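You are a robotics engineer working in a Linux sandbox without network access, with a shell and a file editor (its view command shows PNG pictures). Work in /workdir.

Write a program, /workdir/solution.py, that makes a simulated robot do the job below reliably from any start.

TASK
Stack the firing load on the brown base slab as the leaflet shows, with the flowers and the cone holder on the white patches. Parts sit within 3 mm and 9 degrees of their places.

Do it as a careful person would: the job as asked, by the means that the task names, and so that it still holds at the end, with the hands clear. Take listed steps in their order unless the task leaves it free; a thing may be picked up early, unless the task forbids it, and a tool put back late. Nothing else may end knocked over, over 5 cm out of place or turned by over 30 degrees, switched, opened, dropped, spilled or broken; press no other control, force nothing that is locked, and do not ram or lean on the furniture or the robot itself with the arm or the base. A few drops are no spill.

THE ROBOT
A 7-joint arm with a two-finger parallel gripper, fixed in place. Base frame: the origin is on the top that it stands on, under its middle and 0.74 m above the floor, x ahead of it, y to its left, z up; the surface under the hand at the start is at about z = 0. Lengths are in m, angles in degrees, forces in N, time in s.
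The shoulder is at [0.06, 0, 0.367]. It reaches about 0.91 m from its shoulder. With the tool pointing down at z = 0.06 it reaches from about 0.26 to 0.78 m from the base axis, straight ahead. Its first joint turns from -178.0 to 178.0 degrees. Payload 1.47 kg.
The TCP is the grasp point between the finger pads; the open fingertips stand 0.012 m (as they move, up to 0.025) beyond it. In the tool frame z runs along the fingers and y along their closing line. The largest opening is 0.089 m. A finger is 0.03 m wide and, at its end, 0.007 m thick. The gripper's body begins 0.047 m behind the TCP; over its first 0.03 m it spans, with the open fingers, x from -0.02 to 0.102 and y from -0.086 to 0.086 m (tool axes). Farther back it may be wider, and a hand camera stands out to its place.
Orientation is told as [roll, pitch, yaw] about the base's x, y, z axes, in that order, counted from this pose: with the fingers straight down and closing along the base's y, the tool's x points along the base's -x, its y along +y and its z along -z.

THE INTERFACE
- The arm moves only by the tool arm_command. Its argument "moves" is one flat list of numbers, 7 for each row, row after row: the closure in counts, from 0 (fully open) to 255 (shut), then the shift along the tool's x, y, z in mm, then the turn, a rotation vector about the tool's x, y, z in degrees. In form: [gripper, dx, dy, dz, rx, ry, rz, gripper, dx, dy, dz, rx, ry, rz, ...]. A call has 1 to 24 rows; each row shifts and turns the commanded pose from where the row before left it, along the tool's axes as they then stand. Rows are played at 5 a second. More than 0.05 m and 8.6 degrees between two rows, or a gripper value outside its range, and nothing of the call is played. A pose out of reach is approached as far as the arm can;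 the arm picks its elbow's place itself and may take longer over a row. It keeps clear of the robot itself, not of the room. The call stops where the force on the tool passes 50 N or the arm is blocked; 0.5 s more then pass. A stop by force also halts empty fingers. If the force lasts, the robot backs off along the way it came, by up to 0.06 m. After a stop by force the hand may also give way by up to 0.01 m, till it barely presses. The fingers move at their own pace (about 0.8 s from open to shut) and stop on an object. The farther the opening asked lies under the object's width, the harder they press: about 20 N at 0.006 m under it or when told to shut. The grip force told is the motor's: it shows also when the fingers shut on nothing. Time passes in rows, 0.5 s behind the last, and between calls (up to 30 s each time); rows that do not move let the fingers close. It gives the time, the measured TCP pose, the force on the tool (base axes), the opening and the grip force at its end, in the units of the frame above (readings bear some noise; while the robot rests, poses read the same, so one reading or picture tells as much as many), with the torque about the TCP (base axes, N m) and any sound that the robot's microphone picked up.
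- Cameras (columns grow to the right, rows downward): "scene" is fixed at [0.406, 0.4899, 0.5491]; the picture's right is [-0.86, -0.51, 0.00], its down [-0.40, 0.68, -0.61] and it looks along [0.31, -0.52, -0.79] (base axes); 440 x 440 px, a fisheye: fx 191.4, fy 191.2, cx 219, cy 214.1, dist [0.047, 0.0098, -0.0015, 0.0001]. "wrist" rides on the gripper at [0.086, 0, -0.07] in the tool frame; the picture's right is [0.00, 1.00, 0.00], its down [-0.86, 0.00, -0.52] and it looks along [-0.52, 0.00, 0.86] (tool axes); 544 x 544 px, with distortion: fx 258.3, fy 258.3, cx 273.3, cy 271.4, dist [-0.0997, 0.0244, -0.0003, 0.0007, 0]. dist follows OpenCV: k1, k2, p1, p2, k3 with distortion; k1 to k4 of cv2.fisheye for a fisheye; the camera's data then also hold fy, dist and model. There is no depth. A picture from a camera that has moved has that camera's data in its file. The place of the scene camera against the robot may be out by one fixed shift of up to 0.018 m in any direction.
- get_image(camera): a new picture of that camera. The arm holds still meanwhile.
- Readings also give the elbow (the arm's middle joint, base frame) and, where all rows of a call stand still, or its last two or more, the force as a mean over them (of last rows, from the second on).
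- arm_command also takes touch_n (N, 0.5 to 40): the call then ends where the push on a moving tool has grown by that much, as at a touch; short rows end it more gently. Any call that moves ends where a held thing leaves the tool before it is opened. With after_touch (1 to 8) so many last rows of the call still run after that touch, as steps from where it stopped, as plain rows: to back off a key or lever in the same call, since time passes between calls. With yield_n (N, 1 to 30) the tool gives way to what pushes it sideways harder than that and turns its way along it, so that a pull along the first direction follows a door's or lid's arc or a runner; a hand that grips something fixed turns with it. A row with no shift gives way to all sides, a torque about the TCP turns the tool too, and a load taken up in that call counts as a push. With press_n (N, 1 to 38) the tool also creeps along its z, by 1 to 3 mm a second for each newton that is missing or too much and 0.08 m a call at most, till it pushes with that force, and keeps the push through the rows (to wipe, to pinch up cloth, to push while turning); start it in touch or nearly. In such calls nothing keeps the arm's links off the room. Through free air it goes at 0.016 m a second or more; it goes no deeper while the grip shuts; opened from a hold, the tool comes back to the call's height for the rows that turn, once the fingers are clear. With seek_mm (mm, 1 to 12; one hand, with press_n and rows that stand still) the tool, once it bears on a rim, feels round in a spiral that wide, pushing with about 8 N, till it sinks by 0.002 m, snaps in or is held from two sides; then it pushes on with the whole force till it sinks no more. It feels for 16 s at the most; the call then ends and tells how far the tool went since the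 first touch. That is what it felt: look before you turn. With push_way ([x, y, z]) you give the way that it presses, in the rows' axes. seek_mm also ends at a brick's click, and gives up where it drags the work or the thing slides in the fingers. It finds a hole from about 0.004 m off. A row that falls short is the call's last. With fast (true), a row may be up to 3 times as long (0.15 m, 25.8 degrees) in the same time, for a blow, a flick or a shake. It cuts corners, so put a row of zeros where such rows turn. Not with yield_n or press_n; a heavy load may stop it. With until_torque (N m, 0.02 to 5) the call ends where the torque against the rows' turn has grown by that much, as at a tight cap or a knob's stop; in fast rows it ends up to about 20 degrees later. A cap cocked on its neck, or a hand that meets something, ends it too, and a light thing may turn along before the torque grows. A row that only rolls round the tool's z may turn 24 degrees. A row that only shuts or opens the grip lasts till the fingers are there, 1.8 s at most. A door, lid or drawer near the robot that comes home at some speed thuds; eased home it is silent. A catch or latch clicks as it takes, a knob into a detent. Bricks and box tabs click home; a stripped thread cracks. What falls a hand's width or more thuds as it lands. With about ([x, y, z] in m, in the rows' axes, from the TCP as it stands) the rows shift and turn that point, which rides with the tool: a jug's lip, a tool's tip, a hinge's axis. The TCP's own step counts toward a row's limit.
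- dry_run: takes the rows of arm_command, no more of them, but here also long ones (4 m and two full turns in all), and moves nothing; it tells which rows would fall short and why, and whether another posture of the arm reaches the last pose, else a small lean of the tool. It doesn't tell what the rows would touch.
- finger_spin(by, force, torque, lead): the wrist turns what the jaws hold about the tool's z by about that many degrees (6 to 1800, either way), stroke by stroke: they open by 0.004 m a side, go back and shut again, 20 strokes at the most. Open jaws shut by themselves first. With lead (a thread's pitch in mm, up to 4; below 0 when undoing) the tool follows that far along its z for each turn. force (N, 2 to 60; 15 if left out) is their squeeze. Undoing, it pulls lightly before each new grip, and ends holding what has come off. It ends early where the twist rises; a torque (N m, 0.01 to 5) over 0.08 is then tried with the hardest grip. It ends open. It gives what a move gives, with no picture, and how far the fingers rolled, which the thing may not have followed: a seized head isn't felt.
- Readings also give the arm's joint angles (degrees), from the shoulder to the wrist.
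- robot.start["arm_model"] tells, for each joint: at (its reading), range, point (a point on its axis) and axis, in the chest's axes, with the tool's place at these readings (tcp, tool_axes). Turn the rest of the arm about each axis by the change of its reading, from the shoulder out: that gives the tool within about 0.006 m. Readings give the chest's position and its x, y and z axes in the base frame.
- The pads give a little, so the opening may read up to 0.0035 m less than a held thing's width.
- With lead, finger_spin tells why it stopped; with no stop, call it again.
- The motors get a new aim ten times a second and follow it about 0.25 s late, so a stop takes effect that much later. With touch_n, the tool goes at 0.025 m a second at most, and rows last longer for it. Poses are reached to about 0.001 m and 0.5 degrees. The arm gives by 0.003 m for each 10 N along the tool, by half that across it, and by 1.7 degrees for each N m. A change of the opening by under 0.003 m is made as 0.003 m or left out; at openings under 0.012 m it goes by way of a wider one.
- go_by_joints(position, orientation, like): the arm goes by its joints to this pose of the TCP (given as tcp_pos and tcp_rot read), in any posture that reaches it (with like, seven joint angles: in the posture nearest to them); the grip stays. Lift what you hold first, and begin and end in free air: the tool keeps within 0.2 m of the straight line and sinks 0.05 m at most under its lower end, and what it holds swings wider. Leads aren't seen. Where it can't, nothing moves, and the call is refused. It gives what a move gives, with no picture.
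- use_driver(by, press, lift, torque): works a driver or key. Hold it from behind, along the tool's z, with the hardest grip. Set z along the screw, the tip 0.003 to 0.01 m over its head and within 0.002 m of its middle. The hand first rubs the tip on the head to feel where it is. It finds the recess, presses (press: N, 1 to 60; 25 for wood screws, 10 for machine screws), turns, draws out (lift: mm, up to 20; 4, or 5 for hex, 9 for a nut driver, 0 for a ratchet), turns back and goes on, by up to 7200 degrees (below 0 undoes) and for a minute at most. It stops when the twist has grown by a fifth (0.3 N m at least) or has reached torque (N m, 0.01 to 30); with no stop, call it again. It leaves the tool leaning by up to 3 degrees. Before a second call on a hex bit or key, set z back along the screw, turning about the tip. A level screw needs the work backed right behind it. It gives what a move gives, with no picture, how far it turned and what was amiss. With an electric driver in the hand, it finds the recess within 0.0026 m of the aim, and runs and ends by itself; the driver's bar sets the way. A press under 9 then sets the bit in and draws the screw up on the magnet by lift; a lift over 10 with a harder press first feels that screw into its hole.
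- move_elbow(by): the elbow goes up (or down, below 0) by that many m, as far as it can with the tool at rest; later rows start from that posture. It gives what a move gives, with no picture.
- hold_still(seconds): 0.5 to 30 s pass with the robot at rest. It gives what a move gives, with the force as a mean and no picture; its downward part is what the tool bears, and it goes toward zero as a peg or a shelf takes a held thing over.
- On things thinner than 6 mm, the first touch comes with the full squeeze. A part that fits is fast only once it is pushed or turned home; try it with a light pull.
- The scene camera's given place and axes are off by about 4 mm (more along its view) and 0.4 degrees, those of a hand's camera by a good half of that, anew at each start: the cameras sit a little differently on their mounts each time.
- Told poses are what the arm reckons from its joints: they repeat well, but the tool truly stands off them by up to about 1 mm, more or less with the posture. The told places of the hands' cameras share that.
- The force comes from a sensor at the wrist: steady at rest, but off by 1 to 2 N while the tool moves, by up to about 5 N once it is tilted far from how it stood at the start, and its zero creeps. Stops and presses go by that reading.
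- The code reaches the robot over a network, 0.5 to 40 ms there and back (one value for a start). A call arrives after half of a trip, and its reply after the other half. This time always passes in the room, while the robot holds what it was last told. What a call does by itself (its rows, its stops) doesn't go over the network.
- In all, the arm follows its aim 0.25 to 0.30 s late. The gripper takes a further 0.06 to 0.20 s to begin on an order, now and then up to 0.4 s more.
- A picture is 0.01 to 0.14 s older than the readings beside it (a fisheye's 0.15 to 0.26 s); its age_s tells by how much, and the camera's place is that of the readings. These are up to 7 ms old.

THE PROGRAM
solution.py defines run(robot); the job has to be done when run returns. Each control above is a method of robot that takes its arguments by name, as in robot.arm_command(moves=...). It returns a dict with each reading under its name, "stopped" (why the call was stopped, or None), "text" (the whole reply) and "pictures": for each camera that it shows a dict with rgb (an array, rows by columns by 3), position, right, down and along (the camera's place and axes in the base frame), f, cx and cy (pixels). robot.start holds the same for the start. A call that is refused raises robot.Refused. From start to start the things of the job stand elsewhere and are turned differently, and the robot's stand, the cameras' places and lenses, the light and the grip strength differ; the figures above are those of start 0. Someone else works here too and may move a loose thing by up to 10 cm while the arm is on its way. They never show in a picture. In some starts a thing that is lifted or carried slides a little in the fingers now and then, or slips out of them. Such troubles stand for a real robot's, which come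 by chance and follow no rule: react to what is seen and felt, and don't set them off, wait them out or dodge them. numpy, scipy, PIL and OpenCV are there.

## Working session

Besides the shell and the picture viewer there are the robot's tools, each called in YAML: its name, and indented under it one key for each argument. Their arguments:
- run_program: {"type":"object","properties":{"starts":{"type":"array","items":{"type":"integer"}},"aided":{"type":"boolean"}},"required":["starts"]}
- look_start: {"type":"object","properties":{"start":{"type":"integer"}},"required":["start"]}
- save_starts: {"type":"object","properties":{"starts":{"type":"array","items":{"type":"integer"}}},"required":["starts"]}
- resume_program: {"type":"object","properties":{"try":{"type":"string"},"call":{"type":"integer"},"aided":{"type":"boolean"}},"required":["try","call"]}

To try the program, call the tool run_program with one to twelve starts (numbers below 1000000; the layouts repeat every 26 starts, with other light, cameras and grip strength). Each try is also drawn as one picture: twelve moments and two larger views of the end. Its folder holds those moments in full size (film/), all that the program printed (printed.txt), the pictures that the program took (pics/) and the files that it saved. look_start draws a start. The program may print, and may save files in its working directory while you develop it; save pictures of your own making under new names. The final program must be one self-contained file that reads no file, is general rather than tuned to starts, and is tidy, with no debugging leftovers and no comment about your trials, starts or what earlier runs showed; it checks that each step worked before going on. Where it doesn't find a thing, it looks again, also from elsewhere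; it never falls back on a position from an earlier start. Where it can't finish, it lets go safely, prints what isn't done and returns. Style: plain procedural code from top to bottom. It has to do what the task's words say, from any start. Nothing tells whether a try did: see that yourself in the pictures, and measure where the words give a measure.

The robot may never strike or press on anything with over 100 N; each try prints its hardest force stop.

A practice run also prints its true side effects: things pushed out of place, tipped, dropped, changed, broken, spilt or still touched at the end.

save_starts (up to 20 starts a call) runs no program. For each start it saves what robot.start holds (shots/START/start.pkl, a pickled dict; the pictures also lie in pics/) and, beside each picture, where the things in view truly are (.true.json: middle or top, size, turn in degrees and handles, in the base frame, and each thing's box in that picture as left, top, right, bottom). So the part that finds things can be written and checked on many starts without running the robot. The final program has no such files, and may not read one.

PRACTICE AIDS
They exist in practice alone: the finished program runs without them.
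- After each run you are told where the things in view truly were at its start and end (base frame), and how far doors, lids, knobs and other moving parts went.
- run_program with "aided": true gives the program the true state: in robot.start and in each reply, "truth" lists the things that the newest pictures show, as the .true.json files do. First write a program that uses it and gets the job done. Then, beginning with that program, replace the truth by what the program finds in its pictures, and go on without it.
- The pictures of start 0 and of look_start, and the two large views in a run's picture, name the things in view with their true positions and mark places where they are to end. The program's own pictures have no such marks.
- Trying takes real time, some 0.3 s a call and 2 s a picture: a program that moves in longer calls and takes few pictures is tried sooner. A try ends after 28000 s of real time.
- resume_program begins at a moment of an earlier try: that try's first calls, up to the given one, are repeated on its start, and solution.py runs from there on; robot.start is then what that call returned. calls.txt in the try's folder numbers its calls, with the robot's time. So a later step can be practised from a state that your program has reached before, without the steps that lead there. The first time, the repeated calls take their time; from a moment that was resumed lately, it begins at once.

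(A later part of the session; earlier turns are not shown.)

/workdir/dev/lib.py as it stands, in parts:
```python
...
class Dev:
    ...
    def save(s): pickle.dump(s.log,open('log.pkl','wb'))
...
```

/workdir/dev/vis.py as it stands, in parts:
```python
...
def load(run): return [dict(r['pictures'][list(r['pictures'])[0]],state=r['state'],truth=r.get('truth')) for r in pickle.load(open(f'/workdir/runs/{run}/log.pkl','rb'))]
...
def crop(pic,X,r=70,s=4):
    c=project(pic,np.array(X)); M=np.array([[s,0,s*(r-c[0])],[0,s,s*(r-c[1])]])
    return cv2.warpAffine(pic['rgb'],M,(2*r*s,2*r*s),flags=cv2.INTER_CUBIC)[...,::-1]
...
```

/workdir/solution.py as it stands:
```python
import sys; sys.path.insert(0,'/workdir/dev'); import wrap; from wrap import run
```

```bash
cd /workdir/dev; cat p5_job.py
```

```text
# ------------------------------------------------------------------ planning a transfer

# Per kind or family, standing upright:
#   opening, width  the fingers' opening for the approach, and the least width in the grip
#   lows            the heights that the lowest finger corner may have, each with its price
#   band            the heights between which the pads hold
#   seat, leeway    how deep it goes into its seat, and how far off its place it may be left
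#   give            how far it may shift and turn in the fingers, where that has to be measured
GRIPS = {
    'flower': dict(opening=62, width=38, lows={2.5: 0, 11.5: 14}, band=(17, 27), seat=0, leeway=1.2,
                   give=(3, 3, 0, 0, 0, 0)),
    'holder': dict(opening=36, width=26, lows={2.5: 0}, band=(2, 14), seat=0, leeway=1.2),
    'cone': dict(opening=26, width=14, lows={14.5: 0}, band=(14, 26), seat=SOCKET_DEPTH, leeway=3,
                 give=(1, 0, 0, 0, 0, 0)),
    'tall prop': dict(opening=38, width=25, lows={43: 0}, band=(43, 70), seat=9, leeway=3),
    'short prop': dict(opening=38, width=25, lows={25: 0}, band=(25, 52), seat=9, leeway=3),
    'board': dict(opening=35, width=24, lows={-4: 0, 1: 100}, band=(0, 9), seat=18, leeway=3,
                  give=(1, 0.5, 3, 0, 4, 1)),
}
BOARD_BAR = -2.75
PITCHES = np.arange(-66, 49, 6)


def grip_of(thing):
    return GRIPS.get(thing['kind']) or GRIPS[family(thing['kind'])]


def fingers_for(thing):
    return finger_points(grip_of(thing)['opening'], grip_of(thing)['width'])


def pinch(rotations, width, centre, band, low):
    """Tool poses with the lowest finger corner at low, and the pads' part within band of a point centred on it."""
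    pad = carry(frame(rotation=rotations), grid(np.arange(-15, 16), [0], fingertip(width) - np.arange(37)))
    heights = low - pad[..., 2].min(-1)
    touching = (abs(pad[..., 2] + heights[..., None] - centre[2]) < band)[..., None] + 1e-9
    places = centre - (pad * touching).sum(-2) / touching.sum(-2)
    places[..., 2] = heights
    return frame(places, rotations)


def grasp_poses(thing):
    """Tool poses that grip a thing across its axis, by variant, yaw and pitch, and each variant's price."""
    grip, pose = grip_of(thing), thing['pose']
    centre, foot = carry(pose, [(0, BOARD_BAR * (thing['kind'] == 'board'), np.mean(grip['band'])), (0, 0, 10)])
    if not upright(thing):
        rotations = attitude(bearing(pose[:3, 2]) + np.array([[0], [180]]), PITCHES)
        return np.array([pinch(rotations, grip['width'], at, 4, lowest(thing) + 1.5) for at in (centre, foot)]), [0, 25]
    yaws = np.arange(0, 360, 15 if is_round(thing) else 180)[:, None]
    variants = grid(list(grip['lows']), (0, -4, 4, -8, 8) if thing['kind'] == 'board' else [0])
    poses = np.array([pinch(attitude(heading(pose) + skew + yaws, PITCHES), grip['width'], centre,
                            np.ptp(grip['band']) / 2, pose[2, 3] + low) for low, skew in variants])
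    if family(thing['kind']) == 'cone':  # between a flat side and the edge opposite, which is twice as far out
        poses[..., :3, 3] += poses[..., :3, 1] * (2.33 * np.cos(np.radians(yaws)))[..., None]
    return poses, [grip['lows'][low] + 3 * abs(skew) for low, skew in variants]


def lean_cost(poses):
    return (180 - tilt(poses)) / 3


def grasp_options(job, thing):
    """The tool's poses in a thing's frame in which it can be picked up, and their costs."""
    poses, prices = grasp_poses(thing)
    cost = awkwardness(poses, apart_from(job, thing), fingers_for(thing)) + lean_cost(poses)
    cost += np.reshape(prices, (-1, 1, 1))
    for failed in job['failed']:
        cost += 40 * np.exp(-np.linalg.norm(((poses - failed) * (100, 100, 100, 1))[..., :3, :], axis=(-2, -1)) / 30)
    usable = np.isfinite(cost)
    if is_round(thing):
        usable &= (cost == cost.min((0, 1))) & (cost < cost.min() + 40)
    return np.linalg.inv(thing['pose']) @ poses[usable], cost[usable]


def best_transfer(job, thing, options, targets, prices=0):
    """The cheapest of the grasps and target poses as (cost, grasp, target)."""
    grasps, cost = options
    if not len(grasps):
        return np.inf, None, None
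    poses = targets @ grasps[:, None]
    cost = cost[:, None] + prices + lean_cost(poses) + awkwardness(poses, apart_from(job, thing), fingers_for(thing))
    grasp, target = np.unravel_index(cost.argmin(), cost.shape)
    return cost.min(), grasps[grasp], targets[target]


def free_spots(job, thing):
    """The roomiest few spots on the mat within easy reach; for a board, the vacant rails."""
    if thing['kind'] == 'board':
        spots = carry(job['mat'], RAILS)
        return spots[height_at(height_map(apart_from(job, thing)), spots) == 12]
    room = cv2.distanceTransform((height_map(apart_from(job, thing)) == 12).astype(np.uint8), cv2.DIST_L2, 5) * CELL
    spots = carry(job['mat'], grid(np.arange(-400, 401, 10), np.arange(-150, 151, 10), [12]))
    merit = np.minimum(height_at(room, spots), 80) - abs(np.hypot(*(spots - LINKS[0])[:, :2].T) - 480) / 10
    merit[height_at(room, spots) < np.abs(corners_of(thing['kind'])[:, :2]).max() + 15] = -np.inf
    chosen = []
    while len(chosen) < 5 and np.isfinite(merit.max()):
        chosen.append(spots[merit.argmax()])
        merit[np.linalg.norm(spots - chosen[-1], axis=1) < 60] = -np.inf
    return np.array(chosen).reshape(-1, 3)


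def in_the_way(job, thing, targets):
    """The loose neighbour that makes a thing hard to move and is easier to pick up itself, if any."""
    def effort(without):
        rest = dict(job, things=[other for other in job['things'] if not any(other is gone for gone in without)])
        options = grasp_options(rest, thing)
        return min(best_transfer(rest, thing, options, targets)[:1] if upright(thing) else options[1], default=np.inf)

    near = [other for other in apart_from(job, thing) if is_loose(other) and other['kind'] != 'board'
            and distance(other['pose'], thing['pose']) < 220]
    now = min(effort([]), 1000)
    if now < 50 or effort(near) > now - 25:
        return None
    # Whose absence helps most counts first, then who hinders most when all the others are gone.
    merits = [-min(effort([other]), now) + min(effort([rest for rest in near if rest is not other]), now) / 2
              - grasp_options(job, other)[1].min(initial=5000) for other in near]
    return near[np.argmax(merits)]


def plan_set_down(job, thing, options):
    """A grasp and a pose on the mat: upright if it can be, else lying so that it can be stood up next."""
    spots = free_spots(job, thing)
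    require(len(spots), f"there is no free spot for the {thing['kind']}")
    yaws = heading(job['mat']) + np.arange(0, 360, 180 if thing['kind'] == 'board' else 30)
    turns = frame(spots[:, None], turn('z', yaws)).reshape(-1, 4, 4)
    cost, grasp, target = best_transfer(job, thing, options, turns)
    if cost < 120 or upright(thing):
        require(np.isfinite(cost), f"the {thing['kind']} cannot be set down")
        return grasp, target
    lying = turns @ resting(thing['kind'], thing['pose'][:3, :3])
    head_first = np.array([grasp_poses(dict(thing, pose=pose))[0][0, 0, 2] for pose in lying])
    prices = awkwardness(head_first, apart_from(job, thing), fingers_for(thing))
    cost, grasp, target = best_transfer(job, thing, options, lying, prices)
    require(np.isfinite(cost), f"the {thing['kind']} cannot be picked up")
    return grasp, target


# ------------------------------------------------------------------ picking and placing

def pick(job, thing, grasp):
    grip = grip_of(thing)
    job['failed'].append(thing['pose'] @ grasp)
    set_opening(job, grip['opening'])
    travel(job, raised(thing['pose'] @ grasp, 65))
    require(confirm(job, thing, [snap(job)]), f"the {thing['kind']} is not where it was seen")
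    goal = thing['pose'] @ grasp
    reach_for(job, raised(goal, 60))
    reach_for(job, goal, step=6, touch_n=5)
    shortfall = np.linalg.inv(goal) @ job['tool'][:, 3]
    if thing['kind'] == 'board':  # gripped askew, it turns to lie flat on the pads
        grasp = frame(rotation=turn('z', -wrapped(2 * heading(grasp)) / 2)) @ grasp
    set_opening(job, 0)
    require(grip['width'] - 5 < job['width'] < grip['opening'] - 6, f"the fingers missed the {thing['kind']}")
    job['failed'].pop()
    thing.update(grasp=grasp @ frame(shortfall[:3] * (1, 0, 1)), width=job['width'], sunk=0)
    job['held'] = thing
    reach_for(job, raised(job['aim'], 30) if upright(thing) else job['aim'] @ frame((0, 0, -30)), step=15)


def measure_grasp(job, view):
    """Find how the held thing sits in the fingers now; a board may even have slid down and tipped."""
    thing = job['held']
    update(job, thing, job['tool'] @ np.linalg.inv(thing['grasp']))
    if 'give' not in grip_of(thing):
        return
    pivot = frame(carry(job['tool'], [(0, 0, 12)])[0], turn('z', heading(job['tool'])))
    held = np.linalg.inv(pivot) @ thing['pose']
    slips = grid(np.arange(0, 25, 4), (0, -7, 7)) if thing['kind'] == 'board' else [(0, 0)]
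    fits = [fit(dict(thing, pose=pivot @ frame((0, 0, -slide), turn('y', tip)) @ held), [expectant(view, [])],
                grip_of(thing)['give'], pivot, reaches=(3, 2, 1)) for slide, tip in slips]
    seen = max(fits, key=lambda seen: seen['support'] + 0.12 * (seen is fits[0]))
    if seen['support'] > 0.3 and seen['firm'] > 10:
        thing['grasp'] = np.linalg.inv(seen['pose']) @ job['tool']
        update(job, thing, seen['pose'])


def lower(job, goal, force):
    """Feel down toward a pose and past it; gives how far above it the hand was stopped."""
    require(glide(job, raised(goal, -28), step=3, touch_n=force), f"the {job['held']['kind']} found nothing to rest on")
    return job['tool'][2, 3] - goal[2, 3]


def seat(job, goal, depth):
    """Put the held thing down, depth into its seat; where it lands high, try a little to each side.

    The second try is on the rim on purpose, since a thing that has slid in the fingers lands high everywhere.
    """
    force, rim = 8 if job['held']['kind'] == 'board' else 4, depth
    sides = np.r_[[(0, 0, 0), (5, 0, 0), (0, 0, 0)], ring(1.5, 0, corners=4)[[2, 0, 1, 3]], ring(3, 0, corners=8)]
    for side in sides @ turn('z', heading(goal) + 90).T:
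        aim = frame(side) @ goal
        reach_for(job, raised(aim, job['aim'][2, 3] - goal[2, 3]))
        gap = lower(job, aim, force)
        if rim - depth + 2.5 < gap < rim - 1:
            gap = lower(job, aim, force + 4)
        if gap < rim - 0.4 * depth or not depth:
            return
        rim = max(rim, gap)
        reach_for(job, raised(job['aim'], depth + 2), step=10)
    raise RuntimeError(f"the {job['held']['kind']} did not go into its seat")


def release(job, pose):
    """Leave the held thing in this pose and draw the hand up."""
    thing, job['held'] = job['held'], None
    update(job, thing, pose)
    set_opening(job, grip_of(thing)['opening'])
    reach_for(job, raised(job['aim'], 50), step=15)


def set_down(job, target):
    """Put the held thing on the mat."""
    thing = job['held']
    travel(job, raised(target @ thing['grasp'], 35))
    measure_grasp(job, snap(job))
    goal = target @ thing['grasp']
    if not postures(np.array([goal, raised(goal, 50)]), job['joints'])[1].all():  # it has tipped in the fingers
        goal = frame(goal[:3, 3], job['aim'][:3, :3])
    seat(job, goal, 0)
    release(job, target)
    thing['studied'] = False


def let_go(job):
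    """Free the hand and raise it: what it holds goes on the mat, or else straight down till it touches."""
    thing = job['held']
    try:
        if thing:
            set_down(job, plan_set_down(job, thing, (thing['grasp'][None], np.zeros(1)))[1])
    except (RuntimeError, job['robot'].Refused):
        if job['held']:
            job['held'] = None
            glide(job, raised(job['aim'], -job['aim'][2, 3]), step=5, touch_n=6)
    if job['grip'] == 255:
        set_opening(job, job['width'] + 14)
    glide(job, raised(job['aim'], max(280 - job['aim'][2, 3], 0)), step=25)


# ------------------------------------------------------------------ the job

# The leaflet's steps: what goes where on which base.
STEPS = ([('rose', 'slab', (55, 28, 18)), ('holder', 'slab', (0, -42, 18))]
         + [(f'{colour} cone', 'holder', (*socket, 4)) for colour, socket in zip(('green', 'white', 'blue'), SOCKETS)]
         + [('tall prop', 'slab', (*pin, 18)) for pin in PINS]
         + [('board', 'slab', (0, 0, 88)), ('dahlia', 'board', (-54, 18, 9)), ('peony', 'board', (54, 18, 9))]
         + [('short prop', 'board', (*pin, 9)) for pin in PINS]
         + [('board', 'board', (0, 0, 61))])
CHECKED_BEFORE = [step for before, step in zip(STEPS, STEPS[1:])
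                  if family(step[0]) in ('holder', 'prop', 'board') and step[0] != before[0]]


def base_of(job, step):
    bases = [thing for thing in job['things'] if thing['kind'] == step[1] and not is_loose(thing)]
    require(bases, f'no {step[1]} is to be seen')
    return bases[0]


def steps_left(job):
    return [step for step in STEPS if not any('base' in thing and thing['step'] == step for thing in job['things'])]


def ideal_pose(thing):
    return ideal_pose(thing['base']) @ frame(thing['step'][2]) if 'base' in thing else thing['pose']


def place_on(base, step):
    """A step's place on its base, drawn toward its ideal place as far as a seat's play allows."""
    place = base['pose'] @ frame(step[2])
    error = (ideal_pose(base) @ frame(step[2]) - place)[:3, 3]
    return frame(error * 0.7 / max(np.linalg.norm(error), 0.7)) @ place


def misplacement(thing):
    """How far a stacked thing is off its place on its base, counting its twist where that matters."""
    error = np.linalg.inv(thing['base']['pose'] @ frame(thing['step'][2])) @ thing['pose']
    twist = 0 if is_round(thing) else abs(wrapped(heading(error)))
    return np.linalg.norm(error[:3, 3]) + twist / 3


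def props_on(job, base):
    return [thing for thing in job['things'] if family(thing['kind']) == 'prop' and thing.get('base') is base]


def sits_well(job, thing, views):
    """Whether a stacked thing is in its place; the leeway grows with each try, and once props hem it in."""
    if family(thing['kind']) == 'prop' and not could_be_there(thing, views):
        return False
    leeway = grip_of(thing)['leeway'] + 0.2 * job['tries'].count(thing['step'])
    if props_on(job, thing['base']):
        leeway = max(leeway, 2.7)
    return confirm(job, thing, views) and misplacement(thing) < leeway


def check_level(job):
    """Look over the top level of the stack from two sides; what doesn't sit well counts as loose again."""
    boards = [thing for thing in job['things'] if thing['kind'] == 'board' and not is_loose(thing)]
    base = max(boards or [base_of(job, STEPS[0])], key=lambda thing: thing['pose'][2, 3])
    views = [look_at(job, middle(base), 250, facing(base) + turned, 5) for turned in (-80, 80)]
    confirm(job, base, views)
    level = [thing for thing in job['things'] if rests_on(thing, base)] or [base]
    for thing in sorted(level, key=lambda thing: thing['pose'][2, 3]):
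        if not sits_well(job, thing, views):
            del thing['base']


def check_props(job, base):
    """With the board already in the hand, see from both ends of the mat that the props still stand to bear it."""
    point = raised(base['pose'], 70)[:3, 3]
    views = [look_past_board(job, point, heading(job['mat']) + turned) for turned in (180, 0)]
    require(all(could_be_there(prop, views) for prop in props_on(job, base)), 'a prop no longer stands')


def put_in_place(job, thing, base, step, spin):
    """Carry the held thing to its place, seat it, and see whether it sits well."""
    depth = grip_of(thing)['seat']
    if thing['kind'] == 'board':
        check_props(job, base)
    travel(job, raised(place_on(base, step) @ spin @ thing['grasp'], depth + 30))
    view = snap(job)
    measure_grasp(job, view)
    require(thing['kind'] == 'board' or confirm(job, base, [view]), f"the {base['kind']} is not where it was seen")
    seat(job, place_on(base, step) @ spin @ thing['grasp'], depth)
    release(job, place_on(base, step) @ spin)
    thing.update(base=base, step=step, sunk=SOCKET_DEPTH * (base['kind'] == 'holder'))
    job['tries'].append(step)
    views = [snap(job)]
    if not (thing['kind'] == 'board' or confirm(job, base, views)) or not sits_well(job, thing, views):
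        check_level(job)


def urgency(job, thing, cost):
    """What the growing stack would make harder to pick up goes first; else what costs least."""
    fixed, grown = [other for other in job['things'] if not is_loose(other)], [base_of(job, STEPS[0])]
    for kind, base, place in STEPS[:-1]:
        grown.append(dict(kind=kind, pose=next(other for other in grown if other['kind'] == base)['pose'] @ frame(place)))
    now = grasp_options(dict(job, things=fixed), thing)[1].min(initial=1000)
    later = grasp_options(dict(job, things=fixed + grown), thing)[1].min(initial=1000 + 2 * now)
    return later - now - min(cost, 1000) / 100


def advance(job, step):
    """Bring a thing of the step's kind to its place, or first make it easier to pick up."""
    base = base_of(job, step)
    loose = [thing for thing in job['things'] if thing['kind'] == step[0] and is_loose(thing)]
    require(loose, f'no {step[0]} is to be seen')
    loose = [thing for thing in loose if thing.get('step') == step] or loose
    spins = frame(rotation=turn('z', np.arange(0, 360, 15 if family(step[0]) in ROUND else 360)))
    targets = place_on(base, step) @ spins
    plans = [(thing, *best_transfer(job, thing, grasp_options(job, thing), targets)) for thing in loose if upright(thing)]
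    if len(plans) > 1:
        plans.sort(key=lambda plan: urgency(job, *plan[:2]), reverse=True)
    thing, cost, grasp, target = plans[0] if plans else (loose[0], np.inf, None, None)
    neighbour = in_the_way(job, thing, targets)
    if neighbour:
        thing, cost = neighbour, np.inf
    if not thing.get('studied') and (thing['kind'] in FLOWERS or not upright(thing)):
        study(job, thing)
    elif np.isfinite(cost):
        pick(job, thing, grasp)
        put_in_place(job, thing, base, step, np.linalg.inv(targets[0]) @ target)
    else:
        grasp, target = plan_set_down(job, thing, grasp_options(job, thing))
        pick(job, thing, grasp)
        set_down(job, target)


def take_stock(job):
    """Find out where everything is, at the start and after a setback."""
    if job['grey'] is None:
        find_workplace(job)
    if any('base' in thing for thing in job['things']):
        check_level(job)
    survey(job)
    require(job['mount'].any(), 'no slab is to be seen')


def stack(job):
    """Work through the steps; each level is checked before props hem it in and before a board covers it."""
    for _ in range(3 * len(STEPS)):
        if steps_left(job) and steps_left(job)[0] in CHECKED_BEFORE:
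            check_level(job)
        if not steps_left(job):
            return
        advance(job, steps_left(job)[0])


def run(robot):
    job = dict(robot=robot, held=None, grip=0, grey=None, mount=np.zeros(6), things=[], failed=[], tries=[], setbacks=0)
    note(job, robot.start, np.eye(4))
    while job['setbacks'] < 16:
        try:
            take_stock(job)
            stack(job)
            break
        except (RuntimeError, robot.Refused) as trouble:
            print('Setback:', trouble)
            job['setbacks'] += 1
            let_go(job)
    let_go(job)
    for kind, base, _ in steps_left(job):
        print(f'Not done: the {kind} is not in its place on the {base}.')
```

```bash
cd /workdir; cp dev/main.py solution.py; ls runs | tr '\n' ' ' | cut -c1-3000; echo; for d in runs/*; do if [ -f $d/trace.txt ]; then n=$(grep -c "slipped out" $d/trace.txt); if [ "$n" != 0 ]; then echo "$d: $(grep 'slipped out' $d/trace.txt | cut -c1-90 | tr '\n' '|')"; fi; fi; done
```

```text
003_start1 004_start0 005_start0 005_start10 006_start0 007_start0 008_start0 009_start0 010_start1 010_start2 010_start3 011_start0 011_start11 011_start14 011_start17 011_start20 011_start22 011_start25 011_start4 011_start5 011_start6 011_start8 011_start9 012_start0 013_start0 014_start0 014_start9 015_start0 016_start2 016_start8 017_start2 017_start8 018_start14 018_start25 018_start3 018_start8 019_start11 019_start12 019_start22 019_start25 020_start1 020_start23 020_start4 020_start9 021_start23 022_start23 023_start0 023_start17 023_start20 023_start5 023_start6 023_start7 024_start23 025_start23 026_start23 027_start10 027_start15 027_start16 027_start18 027_start19 027_start21 027_start23 027_start24 028_start10 029_start23 030_start23 031_start23 032_start26 032_start27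 032_start28 032_start29 032_start30 032_start31 032_start32 032_start33 032_start34 032_start35 032_start36 032_start49 

runs/014_start0: [64 p20 96s] ## Setback: the holder slipped out of the fingers|
runs/016_start2: [656 p133 854s] ## Setback: the holder slipped out of the fingers|
runs/017_start2: [62 p17 94s] ## Setback: the rose slipped out of the fingers|
runs/020_start23: [934 p219 1386s] ## Setback: the short prop slipped out of the fingers|
runs/023_start5: [321 p60 441s] ## Setback: the peony slipped out of the fingers|
runs/032_start29: [63 p17 104s] ## Setback: the rose slipped out of the fingers|[330 p62 476s] ## Setback: the board slipped out of the fingers|
runs/032_start30: [491 p89 671s] ## Setback: the board slipped out of the fingers|
runs/032_start33: [276 p51 381s] ## Setback: the tall prop slipped out of the fingers|
```

run_program:
  starts: [37]

```text
start 37: the program ran to its end; ended at 230 s after 180 calls; force stops 3, the hardest at 78 N; side effects: none; picture: runs/033_start37/film.png
truly, at the start (base frame, m): kiln base slab middle [0.458, 0.45, 0.026], turned -176.0 degrees; tall kiln prop middle [0.277, 0.344, 0.056], turned -58.0 degrees; tall kiln prop middle [0.102, 0.391, 0.056], turned -8.0 degrees; tall kiln prop middle [0.04, 0.541, 0.056], turned 125.0 degrees; kiln shelf board middle [0.68, 0.538, 0.029], turned 180.0 degrees; short kiln prop middle [0.359, 0.578, 0.047], turned -170.0 degrees; short kiln prop middle [0.093, 0.603, 0.047], turned -93.0 degrees; short kiln prop middle [0.059, 0.375, 0.047], turned -81.0 degrees; kiln shelf board middle [0.68, 0.373, 0.029], turned 180.0 degrees; unfired rose middle [0.163, 0.366, 0.03], turned 72.0 degrees; unfired dahlia middle [0.08, 0.485, 0.028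], turned 180.0 degrees; unfired peony middle [0.279, 0.461, 0.03], turned -5.0 degrees; cone holder middle [0.43, 0.565, 0.02], turned -180.0 degrees; green firing cone middle [0.11, 0.568, 0.041], turned 180.0 degrees; white firing cone middle [0.25, 0.568, 0.041], turned 180.0 degrees; blue firing cone middle [0.18, 0.568, 0.041], turned 180.0 degrees
truly, at the end (base frame, m): kiln base slab middle [0.458, 0.45, 0.026], turned -176.0 degrees; tall kiln prop middle [0.277, 0.344, 0.056], turned -58.0 degrees; tall kiln prop middle [0.102, 0.391, 0.056], turned -8.0 degrees; tall kiln prop middle [0.04, 0.541, 0.056], turned 125.0 degrees; kiln shelf board middle [0.68, 0.538, 0.029], turned 180.0 degrees; short kiln prop middle [0.359, 0.578, 0.047], turned -170.0 degrees; short kiln prop middle [0.093, 0.603, 0.047], turned -93.0 degrees; short kiln prop middle [0.059, 0.375, 0.047], turned -81.0 degrees; kiln shelf board middle [0.68, 0.373, 0.029], turned 180.0 degrees; unfired rose middle [0.163, 0.366, 0.03], turned 72.0 degrees; unfired dahlia middle [0.08, 0.485, 0.028], turned 180.0 degrees; unfired peony middle [0.279, 0.461, 0.03], turned -5.0 degrees; cone holder middle [0.43, 0.565, 0.02], turned -180.0 degrees; green firing cone middle [0.11, 0.568, 0.041], turned 180.0 degrees; white firing cone middle [0.25, 0.568, 0.041], turned 180.0 degrees; blue firing cone middle [0.18, 0.568, 0.041], turned 180.0 degrees
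Setback: the arm was stopped on its way
Setback: the arm was stopped on its way
Setback: the arm was stopped on its way
Setback: the arm was stopped on its way
Setback: the arm was stopped on its way
Setback: the arm was stopped on its way
Setback: the arm was stopped on its way
Setback: the arm was stopped on its way
Setback: the arm was stopped on its way
Setback: the arm was stopped on its way
Setback: the arm was stopped on its way
Setback: the arm was stopped on its way
Setback: the hand did not get where it was sent
Setback: the arm was stopped on its way
Setback: the hand did not get where it was sent
Setback: the arm was stopped on its way
Not done: the rose is not in its place on the slab.
Not done: the holder is not in its place on the slab.
Not done: the green cone is not in its place on the holder.
Not done: the white cone is not in its place on the holder.
Not done: the blue cone is not in its place on the holder.
Not done: the tall prop is not in its place on the slab.
Not done: the tall prop is not in its place on the slab.
Not done: the tall prop is not in its place on the slab.
Not done: the board is not in its place on the slab.
Not done: the dahlia is not in its place on the board.
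Not done: the peony is not in its place on the board.
Not done: the short prop is not in its place on the board.
Not done: the short prop is not in its place on the board.
Not done: the short prop is not in its place on the board.
Not done: the board is not in its place on the board.
```

```bash
cd /workdir/runs/033_start37; ls; ls pics | head -30; head -70 calls.txt | cut -c1-260
```

```text
calls.txt
film
film.png
pics
printed.txt
solution.py
000_scene.json
000_scene.png
000_wrist.json
000_wrist.png
005_wrist.json
005_wrist.png
008_wrist.json
008_wrist.png
012_wrist.json
012_wrist.png
021_wrist.json
021_wrist.png
024_wrist.json
024_wrist.png
028_wrist.json
028_wrist.png
037_wrist.json
037_wrist.png
040_wrist.json
040_wrist.png
044_wrist.json
044_wrist.png
052_wrist.json
052_wrist.png
056_wrist.json
056_wrist.png
059_wrist.json
059_wrist.png
068_wrist.json
068_wrist.png
1 1.2 s arm_command
2 4.0 s go_by_joints
3 5.0 s hold_still
4 5.0 s get_image
5 7.6 s go_by_joints
6 8.6 s hold_still
7 8.6 s get_image
8 10.5 s go_by_joints
9 11.5 s hold_still
10 11.5 s get_image
11 14.1 s go_by_joints
12 15.6 s arm_command
13 17.1 s hold_still
14 17.8 s arm_command
15 21.7 s go_by_joints
16 22.7 s hold_still
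17 22.7 s get_image
18 25.3 s go_by_joints
19 26.3 s hold_still
20 26.3 s get_image
21 28.8 s go_by_joints
22 29.8 s hold_still
23 29.8 s get_image
24 32.3 s go_by_joints
25 33.0 s arm_command
26 34.5 s hold_still
27 35.2 s arm_command
28 39.2 s go_by_joints
29 40.2 s hold_still
30 40.2 s get_image
31 42.1 s go_by_joints
32 43.1 s hold_still
33 43.1 s get_image
34 45.0 s go_by_joints
35 46.0 s hold_still
36 46.0 s get_image
37 48.5 s go_by_joints
38 49.2 s arm_command
39 50.8 s hold_still
40 51.5 s arm_command
41 54.6 s go_by_joints
42 55.7 s hold_still
43 55.7 s get_image
44 58.2 s go_by_joints
45 59.2 s hold_still
46 59.2 s get_image
47 61.8 s go_by_joints
48 62.8 s hold_still
49 62.8 s get_image
50 65.2 s go_by_joints
51 66.1 s arm_command
52 67.6 s hold_still
53 68.3 s arm_command
54 71.5 s go_by_joints
55 72.5 s hold_still
56 72.5 s get_image
57 75.1 s go_by_joints
58 76.1 s hold_still
59 76.1 s get_image
60 78.6 s go_by_joints
61 79.6 s hold_still
62 79.6 s get_image
63 82.0 s go_by_joints
64 83.5 s arm_command
65 85.0 s hold_still
66 85.8 s arm_command
67 89.7 s go_by_joints
68 90.7 s hold_still
69 90.7 s get_image
70 93.3 s go_by_joints
```

View /workdir/runs/033_start37/film.png

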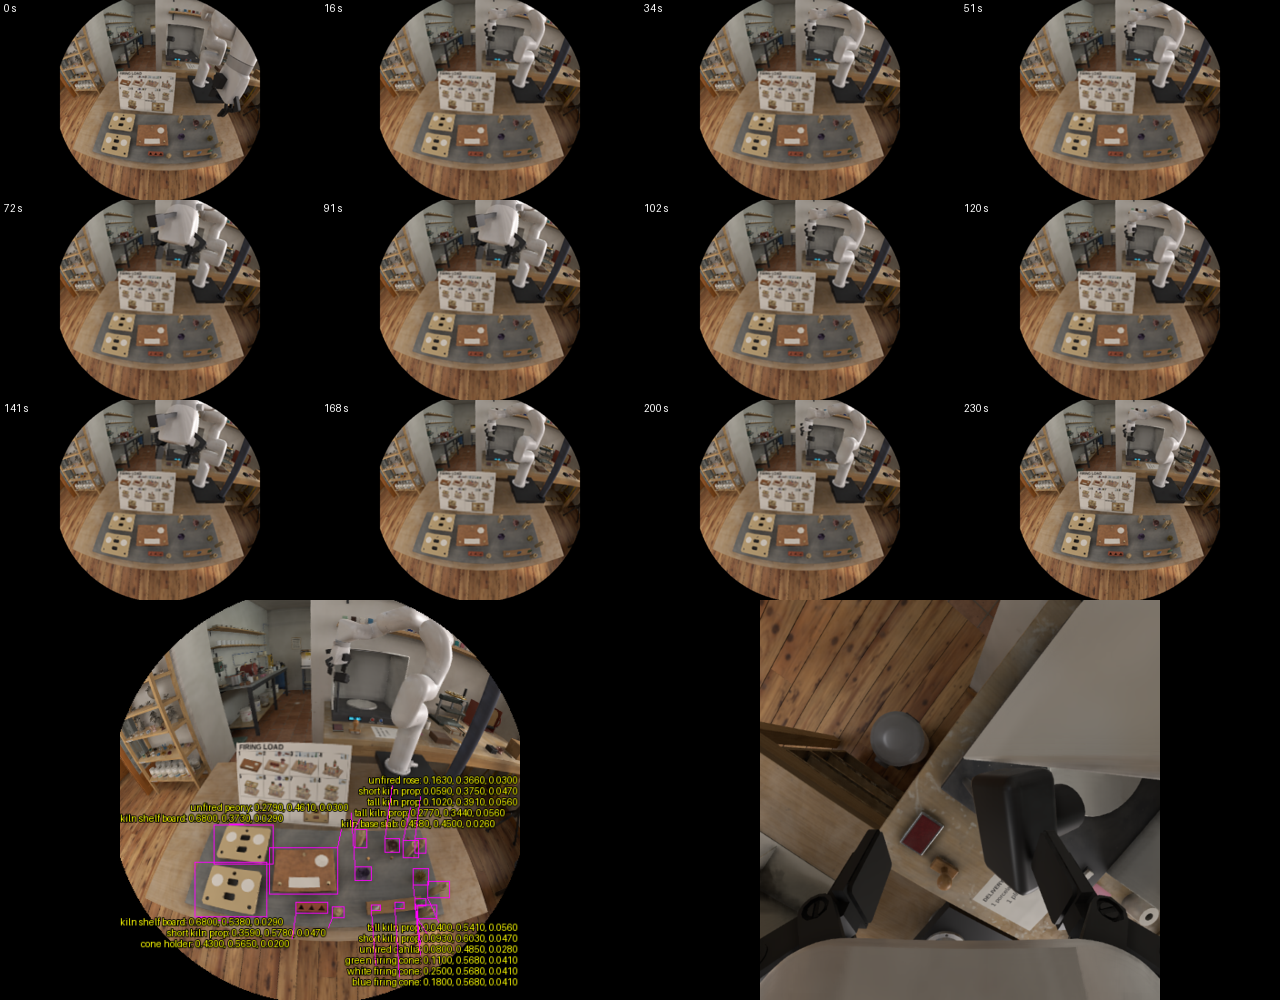

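```bash
cd /workdir/runs/033_start37/pics; python3 -c "
from PIL import Image
ims=[Image.open(f).convert('RGB') for f in ['000_scene.png','000_wrist.png','005_wrist.png','008_wrist.png','012_wrist.png']]
W=Image.new('RGB',(3*544,2*544))
for i,im in enumerate(ims): W.paste(im.resize((544,544)),((i%3)*544,(i//3)*544))
W.save('/tmp/o.png')"; cat 000_scene.json | head -c 900; cat /workdir/dev/runlog.py; cat /workdir/dev/data.py; ls /workdir/shots | tr '\n' ' '
```

```text
{"position": [0.4004, 0.6367, 0.5505], "right": [-0.9993, -0.0363, 0.0], "down": [-0.0261, 0.7201, -0.6934], "along": [0.0251, -0.6929, -0.7206], "f": 191.4, "cx": 219.0, "cy": 214.1, "fy": 191.2, "dist": [0.047, 0.0098, -0.0015, 0.0001], "model": "fisheye", "age_s": 0.186}import sys,json,glob;sys.path.insert(0,'/workdir/dev')
from data import *
import main as m
def open_run(name):
    d=glob.glob(f'/workdir/runs/{name}*')[0]; L=pickle.load(open(d+'/log.pkl','rb')); L['dir']=d
    L['files']=[f for f in sorted(glob.glob(d+'/pics/*_wrist.png'),key=lambda f:int(f.split('/')[-1].split('_')[0])) if '/000_' not in f]; return L
def view(L,n,mount=None):
    f=L['files'][n-1]; p=json.load(open(f[:-3]+'json')); p['rgb']=cv2.imread(f)[...,::-1].copy()
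    v=m.make_view(p,L['mount'] if mount is None else mount,[]); tool=v['told']@np.linalg.inv(m.frame((86,0,-70),AX)); w=width(L,n)
    v['fingers']=np.split(m.carry(tool,m.finger_points(w,w)),2); v['tool']=tool
    v=m.develop(v,L['mat'],L['grey']); v['n']=n; return v
AX=m.Rotation.from_matrix(np.array([[0,1,0],[-0.857,0,-0.515],[-0.515,0,0.857]]).T).as_matrix()
def width(L,n):
    if 'width' in L: return L['width'][n]
    import re; w=op=89
    for l in open(L['dir']+'/trace.txt'):
        k=re.match(r'\[\d+ p(\d+) \d+s\] (.*)',l)
        if not k or int(k[1])>=n: continue
        if k[2].startswith('PICK'): w=op={'ta':38,'sh':38,'ho':36,'bo':35,'gr':26,'wh':26,'bl':26}.get(k[2][5:7],62)
        elif re.match(r' w\d',k[2]): w=float(k[2][2:])
        elif k[2].startswith(' gap'): w=op
    return w
def show(L,sel,r=80,s=2,cols=5,labels=False,out='/tmp/o.png'):
    ims=[];lab=[]
    for tag,t,ns in L['fits']:
        for n in ns:
            if sel(tag,t,n):
                v=view(L,n); big=t['kind'] in m.FLAT
                for lb in ((False,True) if labels else (False,)):
                    ims.append(cv2.resize(zoom(v,[(t,t['pose'])],v['pose'][:3,3]+100*v['pose'][:3,2],270,1,lb),(2*r*s,)*2,interpolation=cv2.INTER_AREA) if big else zoom(v,[(t,t['pose'])],m.middle(t),r,s,lb)); lab.append(f"{n} {tag} {t['support']:.2f}")
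    mont(ims,out,cols,0,lab)
import sys,glob;sys.path.insert(0,'/workdir/dev')
from vis import *
RUNS={int(d.split('start')[1]):d.split('/')[-1] for d in sorted(glob.glob('/workdir/runs/01[01]_start*'))}
RUNS=dict(sorted(RUNS.items()))
def get(s):
    P=load(RUNS[s]); T={}
    for p in P:
        for t in p['truth']:
            k=t['name']
            if not any(np.linalg.norm(np.array(o['centre'])-t['centre'])<0.005 for o in T.get(k,[])): T.setdefault(k,[]).append(t)
    return P,T
def matframe(T):
    if 'kiln ware board' in T: M=T['kiln ware board'][0]; return np.array(M['centre'])*[1,1,0],M['yaw']
    b=T['kiln shelf board']; return (np.array(b[0]['centre'])+b[1]['centre'])/2*[1,1,0]+0.25*ax(b[0]['yaw'])[0],b[0]['yaw']
def truepose(t):
    import main as m
    c=np.array(t['centre'])*1000; return m.frame((c[0],c[1],t.get('foot_top_z',[0.012])[0]*1000),m.turn('z',t['yaw']))
def overlay(view,things,col=(0,255,0)):
    import main as m
    im=np.ascontiguousarray(view['rgb'].astype(np.uint8)[...,::-1])
    for k,T in things:
        for x,y in m.project(view,m.carry(T,m.outline(m.showing(k if isinstance(k,dict) else dict(kind=k)),T,view)[:,:3])):
            if 0<=x<543 and 0<=y<543: im[int(y+.5),int(x+.5)]=col
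    return im
LC=np.array([(0,0,0),(110,110,110),(255,255,255),(0,255,255),(200,150,100),(60,90,120),(0,120,255),(0,0,255),(200,130,255),(0,140,140),(200,0,140),(0,220,0),(255,60,0)],np.uint8)
def views(s):
    import main as m
    P,T=get(s); mo,my=matframe(T); mat=m.frame(mo*1000,m.turn('z',my)); C=pickle.load(open('/workdir/dev/cal.pkl','rb'))[s]
    V=[m.develop(m.make_view(p,C['mount']),mat,C['grey']) for p in P]
    return P,T,mat,V
np.set_printoptions(precision=2,suppress=True,linewidth=200)
def kindof(n):
    for k in ('slab','holder','rose','dahlia','peony','leaflet'):
        if k in n: return k
    if 'shelf' in n: return 'board'
    if 'ware' in n: return 'mat'
    return n.split()[0]+' '+n.split()[-1]
def zoom(view,things,at,r=70,s=3,labels=False):
    import main as m
    c=m.project(view,np.array(at,float)); M=np.array([[s,0,s*(r-c[0])],[0,s,s*(r-c[1])]])
    src=LC[view['labels']] if labels else (255*(np.clip(view['rgb'],0,255)/255)**0.7).astype(np.uint8)[...,::-1]
    im=cv2.warpAffine(src,M,(2*r*s,2*r*s),flags=cv2.INTER_NEAREST if labels else cv2.INTER_CUBIC)
    for k,T in things:
        for p in m.project(view,m.carry(T,m.outline(m.showing(k if isinstance(k,dict) else dict(kind=k)),T,view)[:,:3])): cv2.circle(im,tuple(int(round(x)) for x in M@[*p,1]),1,(0,255,0),-1)
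        a=m.match_outline(m.showing(k if isinstance(k,dict) else dict(kind=k)),T,view,1.5)
        if a:
            for p in a['edges']: cv2.circle(im,tuple(int(round(x)) for x in M@[*p,1]),1,(0,0,255),-1)
    return im

def truth_things(s):
    import main as m,json
    L=[]
    if s in RUNS: L=[t for v in get(s)[1].values() for t in v]
    else:
        for c in ('scene','wrist'):
            for t in json.load(open(f'/workdir/shots/{s}/pics/000_{c}.true.json'))['things']:
                if not any(o['name']==t['name'] and o['centre']==t['centre'] for o in L): L.append(t)
    T={}
    for t in L: T.setdefault(t['name'],[]).append(t)
    mo,my=matframe(T); mat=m.frame(mo*1000,m.turn('z',my)); out=[dict(kind='robot',pose=np.eye(4)),dict(kind='mat',pose=mat)]; leaf=mat@m.frame((0,190,0))
    for t in L:
        k=kindof(t['name']); c=np.array(t['centre'])*1000
        if k=='leaflet': leaf=m.frame(c*(1,1,0),m.turn('z',t['yaw']))@m.frame((0,-96,0))
        elif k=='mat' or k not in m.SHAPES: pass
        elif 'yaw' not in t: print('odd',t)
        elif t.get('tilt',0)>30:
            l=m.carry(np.linalg.inv(mat),[c])[0]; a=my+(0 if abs(l[0])>415 else 90*np.sign(l[1]))
            out.append(dict(kind=k,pose=m.frame((c[0],c[1],12*(c[2]>20)))@m.resting(k,m.turn('z',a+90)@m.turn('x',t['tilt']))))
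        else: out.append(dict(kind=k,pose=truepose(t)))
    return out+[dict(kind='leaflet',pose=leaf)],mat
0 1 10 11 12 14 15 16 17 18 19 2 20 21 22 23 24 25 3 4 5 6 7 8 9 
```

View /tmp/o.png

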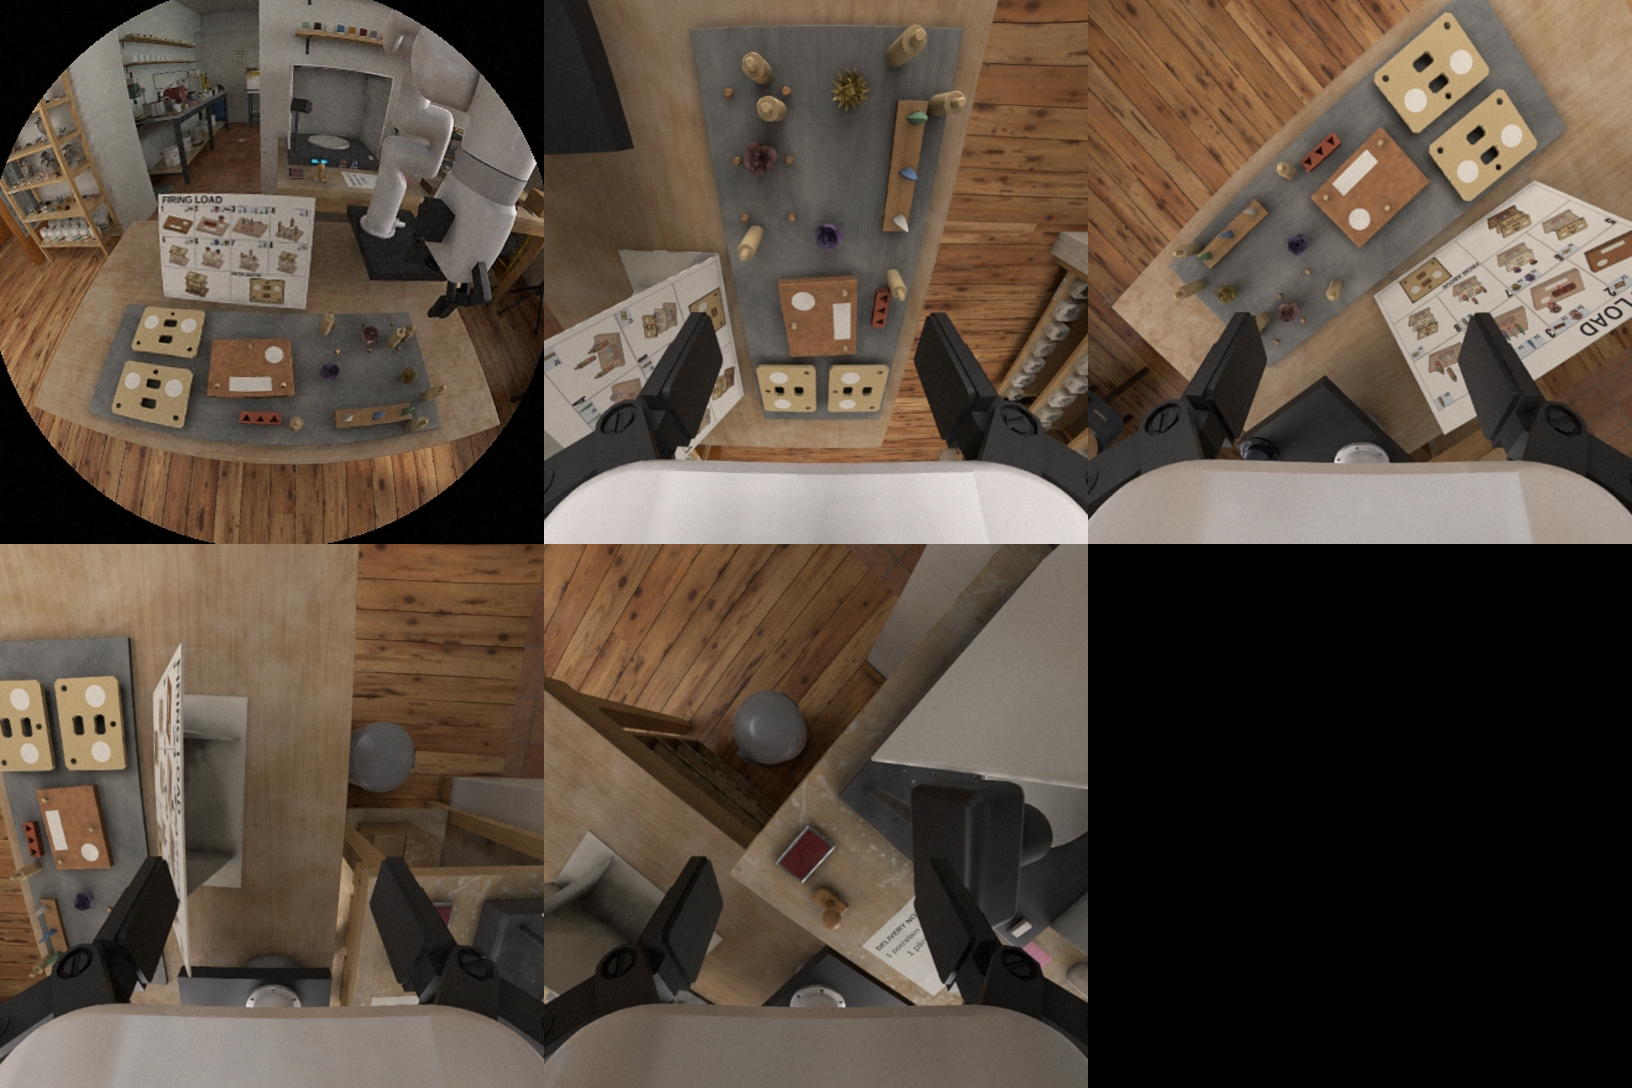

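```bash
cd /workdir; python3 -c "
from PIL import Image,ImageDraw
import json,pickle,numpy as np
S=sorted(int(s) for s in __import__('os').listdir('shots'))
W=Image.new('RGB',(5*360,5*330))
for i,s in enumerate(S):
    im=Image.open(f'shots/{s}/pics/000_scene.png').convert('RGB'); j=json.load(open(f'shots/{s}/pics/000_scene.json')); st=pickle.load(open(f'shots/{s}/start.pkl','rb'))
    print(s,im.size,j.get('model'),j['f'],j['position'],j['along'],np.round(st['tcp_pos'],2),st['tcp_rot'])
    im=im.resize((360,360)).crop((0,0,360,330)); ImageDraw.Draw(im).text((5,5),str(s),fill='yellow'); W.paste(im,((i%5)*360,(i//5)*330))
W.save('/tmp/o.png')"
```

```text
0 (440, 440) fisheye 191.4 [0.406, 0.4899, 0.5491] [0.3084, -0.5231, -0.7945] [ 0.46 -0.04  0.3 ] [-0.1, 0.1, 0.0]
1 (440, 440) fisheye 191.4 [0.4143, 0.4929, 0.5537] [0.7402, -0.3733, -0.5592] [0.42 0.2  0.33] [0.0, 0.0, 0.0]
2 (440, 440) fisheye 191.4 [0.0566, 0.5, 0.7063] [0.3426, -0.0034, -0.9395] [ 0.42 -0.2   0.34] [0.0, 0.0, 0.0]
3 (440, 440) fisheye 191.4 [0.4065, -0.4985, 0.7064] [0.3417, 0.0778, -0.9366] [0.46 0.06 0.31] [0.0, 0.0, 0.0]
4 (440, 440) fisheye 191.4 [0.4115, -0.6394, 0.5532] [0.596, 0.5514, -0.5837] [ 0.51 -0.16  0.27] [0.1, 0.0, 0.0]
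5 (440, 440) fisheye 191.4 [0.3984, -0.6308, 0.7237] [-0.0876, 0.9955, -0.0363] [0.46 0.06 0.29] [0.0, 0.0, 0.0]
6 (440, 440) fisheye 191.4 [0.4033, -0.4811, 0.5644] [0.1693, 0.9856, 0.0046] [0.47 0.   0.32] [0.0, 0.0, 0.0]
7 (440, 440) fisheye 191.4 [0.4005, 0.4883, 0.5492] [0.0219, -0.6095, -0.7925] [0.26 0.25 0.29] [0.1, 0.0, 0.1]
8 (440, 440) fisheye 191.4 [0.2284, 0.649, 0.7071] [0.4389, -0.0509, -0.8971] [0.3  0.29 0.28] [0.0, 0.0, 0.0]
9 (440, 440) fisheye 191.4 [0.2119, 0.4901, 0.71] [-0.4166, -0.5153, -0.7489] [ 0.29 -0.43  0.28] [-0.1, 0.0, 0.1]
10 (440, 440) fisheye 191.4 [0.3941, -0.482, 0.561] [-0.3067, 0.9348, -0.1791] [ 0.46 -0.09  0.33] [0.0, 0.0, 0.1]
11 (440, 440) fisheye 191.4 [0.3839, 0.6433, 0.5562] [-0.8368, -0.3452, -0.4249] [0.04 0.53 0.3 ] [0.0, 0.0, 0.0]
12 (440, 440) fisheye 191.4 [0.3977, -0.4814, 0.5603] [-0.117, 0.97, -0.2129] [0.36 0.26 0.29] [0.0, 0.0, 0.0]
14 (440, 440) fisheye 191.4 [0.3941, 0.6397, 0.7092] [-0.3094, -0.5327, -0.7877] [ 0.42 -0.11  0.34] [-0.1, 0.2, 0.0]
15 (440, 440) fisheye 191.4 [0.0619, 0.5007, 0.7093] [0.615, 0.0374, -0.7877] [0.41 0.22 0.36] [0.1, -0.1, 0.0]
16 (440, 440) fisheye 191.4 [0.3997, 0.6392, 0.5485] [-0.0172, -0.5637, -0.8258] [0.08 0.36 0.29] [0.1, -0.1, 0.0]
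17 (440, 440) fisheye 191.4 [0.3941, 0.6459, 0.7066] [-0.3071, -0.2142, -0.9273] [0.46 0.01 0.29] [0.0, 0.0, 0.0]
18 (440, 440) fisheye 191.4 [0.4111, 0.6433, 0.5501] [0.5768, -0.3486, -0.7388] [ 0.44 -0.14  0.3 ] [-0.1, -0.1, 0.2]
19 (440, 440) fisheye 191.4 [0.4061, 0.482, 0.5611] [0.3155, -0.9336, -0.1696] [0.44 0.07 0.31] [0.0, -0.1, 0.0]
20 (440, 440) fisheye 191.4 [0.3973, -0.4898, 0.7083] [-0.1395, 0.5326, -0.8348] [0.26 0.31 0.26] [-0.1, 0.0, 0.0]
21 (440, 440) fisheye 191.4 [0.3949, -0.4816, 0.5619] [-0.2635, 0.9559, -0.1298] [0.47 0.25 0.3 ] [0.0, 0.0, 0.1]
22 (440, 440) fisheye 191.4 [0.0501, 0.6473, 0.7054] [0.0029, -0.136, -0.9907] [0.33 0.24 0.26] [0.0, 0.0, 0.0]
23 (440, 440) fisheye 191.4 [0.2164, 0.4865, 0.5512] [-0.19, -0.7012, -0.6872] [ 0.43 -0.16  0.3 ] [0.0, 0.0, 0.0]
24 (440, 440) fisheye 191.4 [0.0467, 0.6331, 0.7157] [-0.1733, -0.8763, -0.4494] [ 0.4  -0.25  0.34] [0.0, 0.0, 0.0]
25 (440, 440) fisheye 191.4 [0.2266, 0.5, 0.7063] [0.3426, -0.0015, -0.9395] [0.53 0.01 0.31] [0.1, 0.0, 0.0]
```

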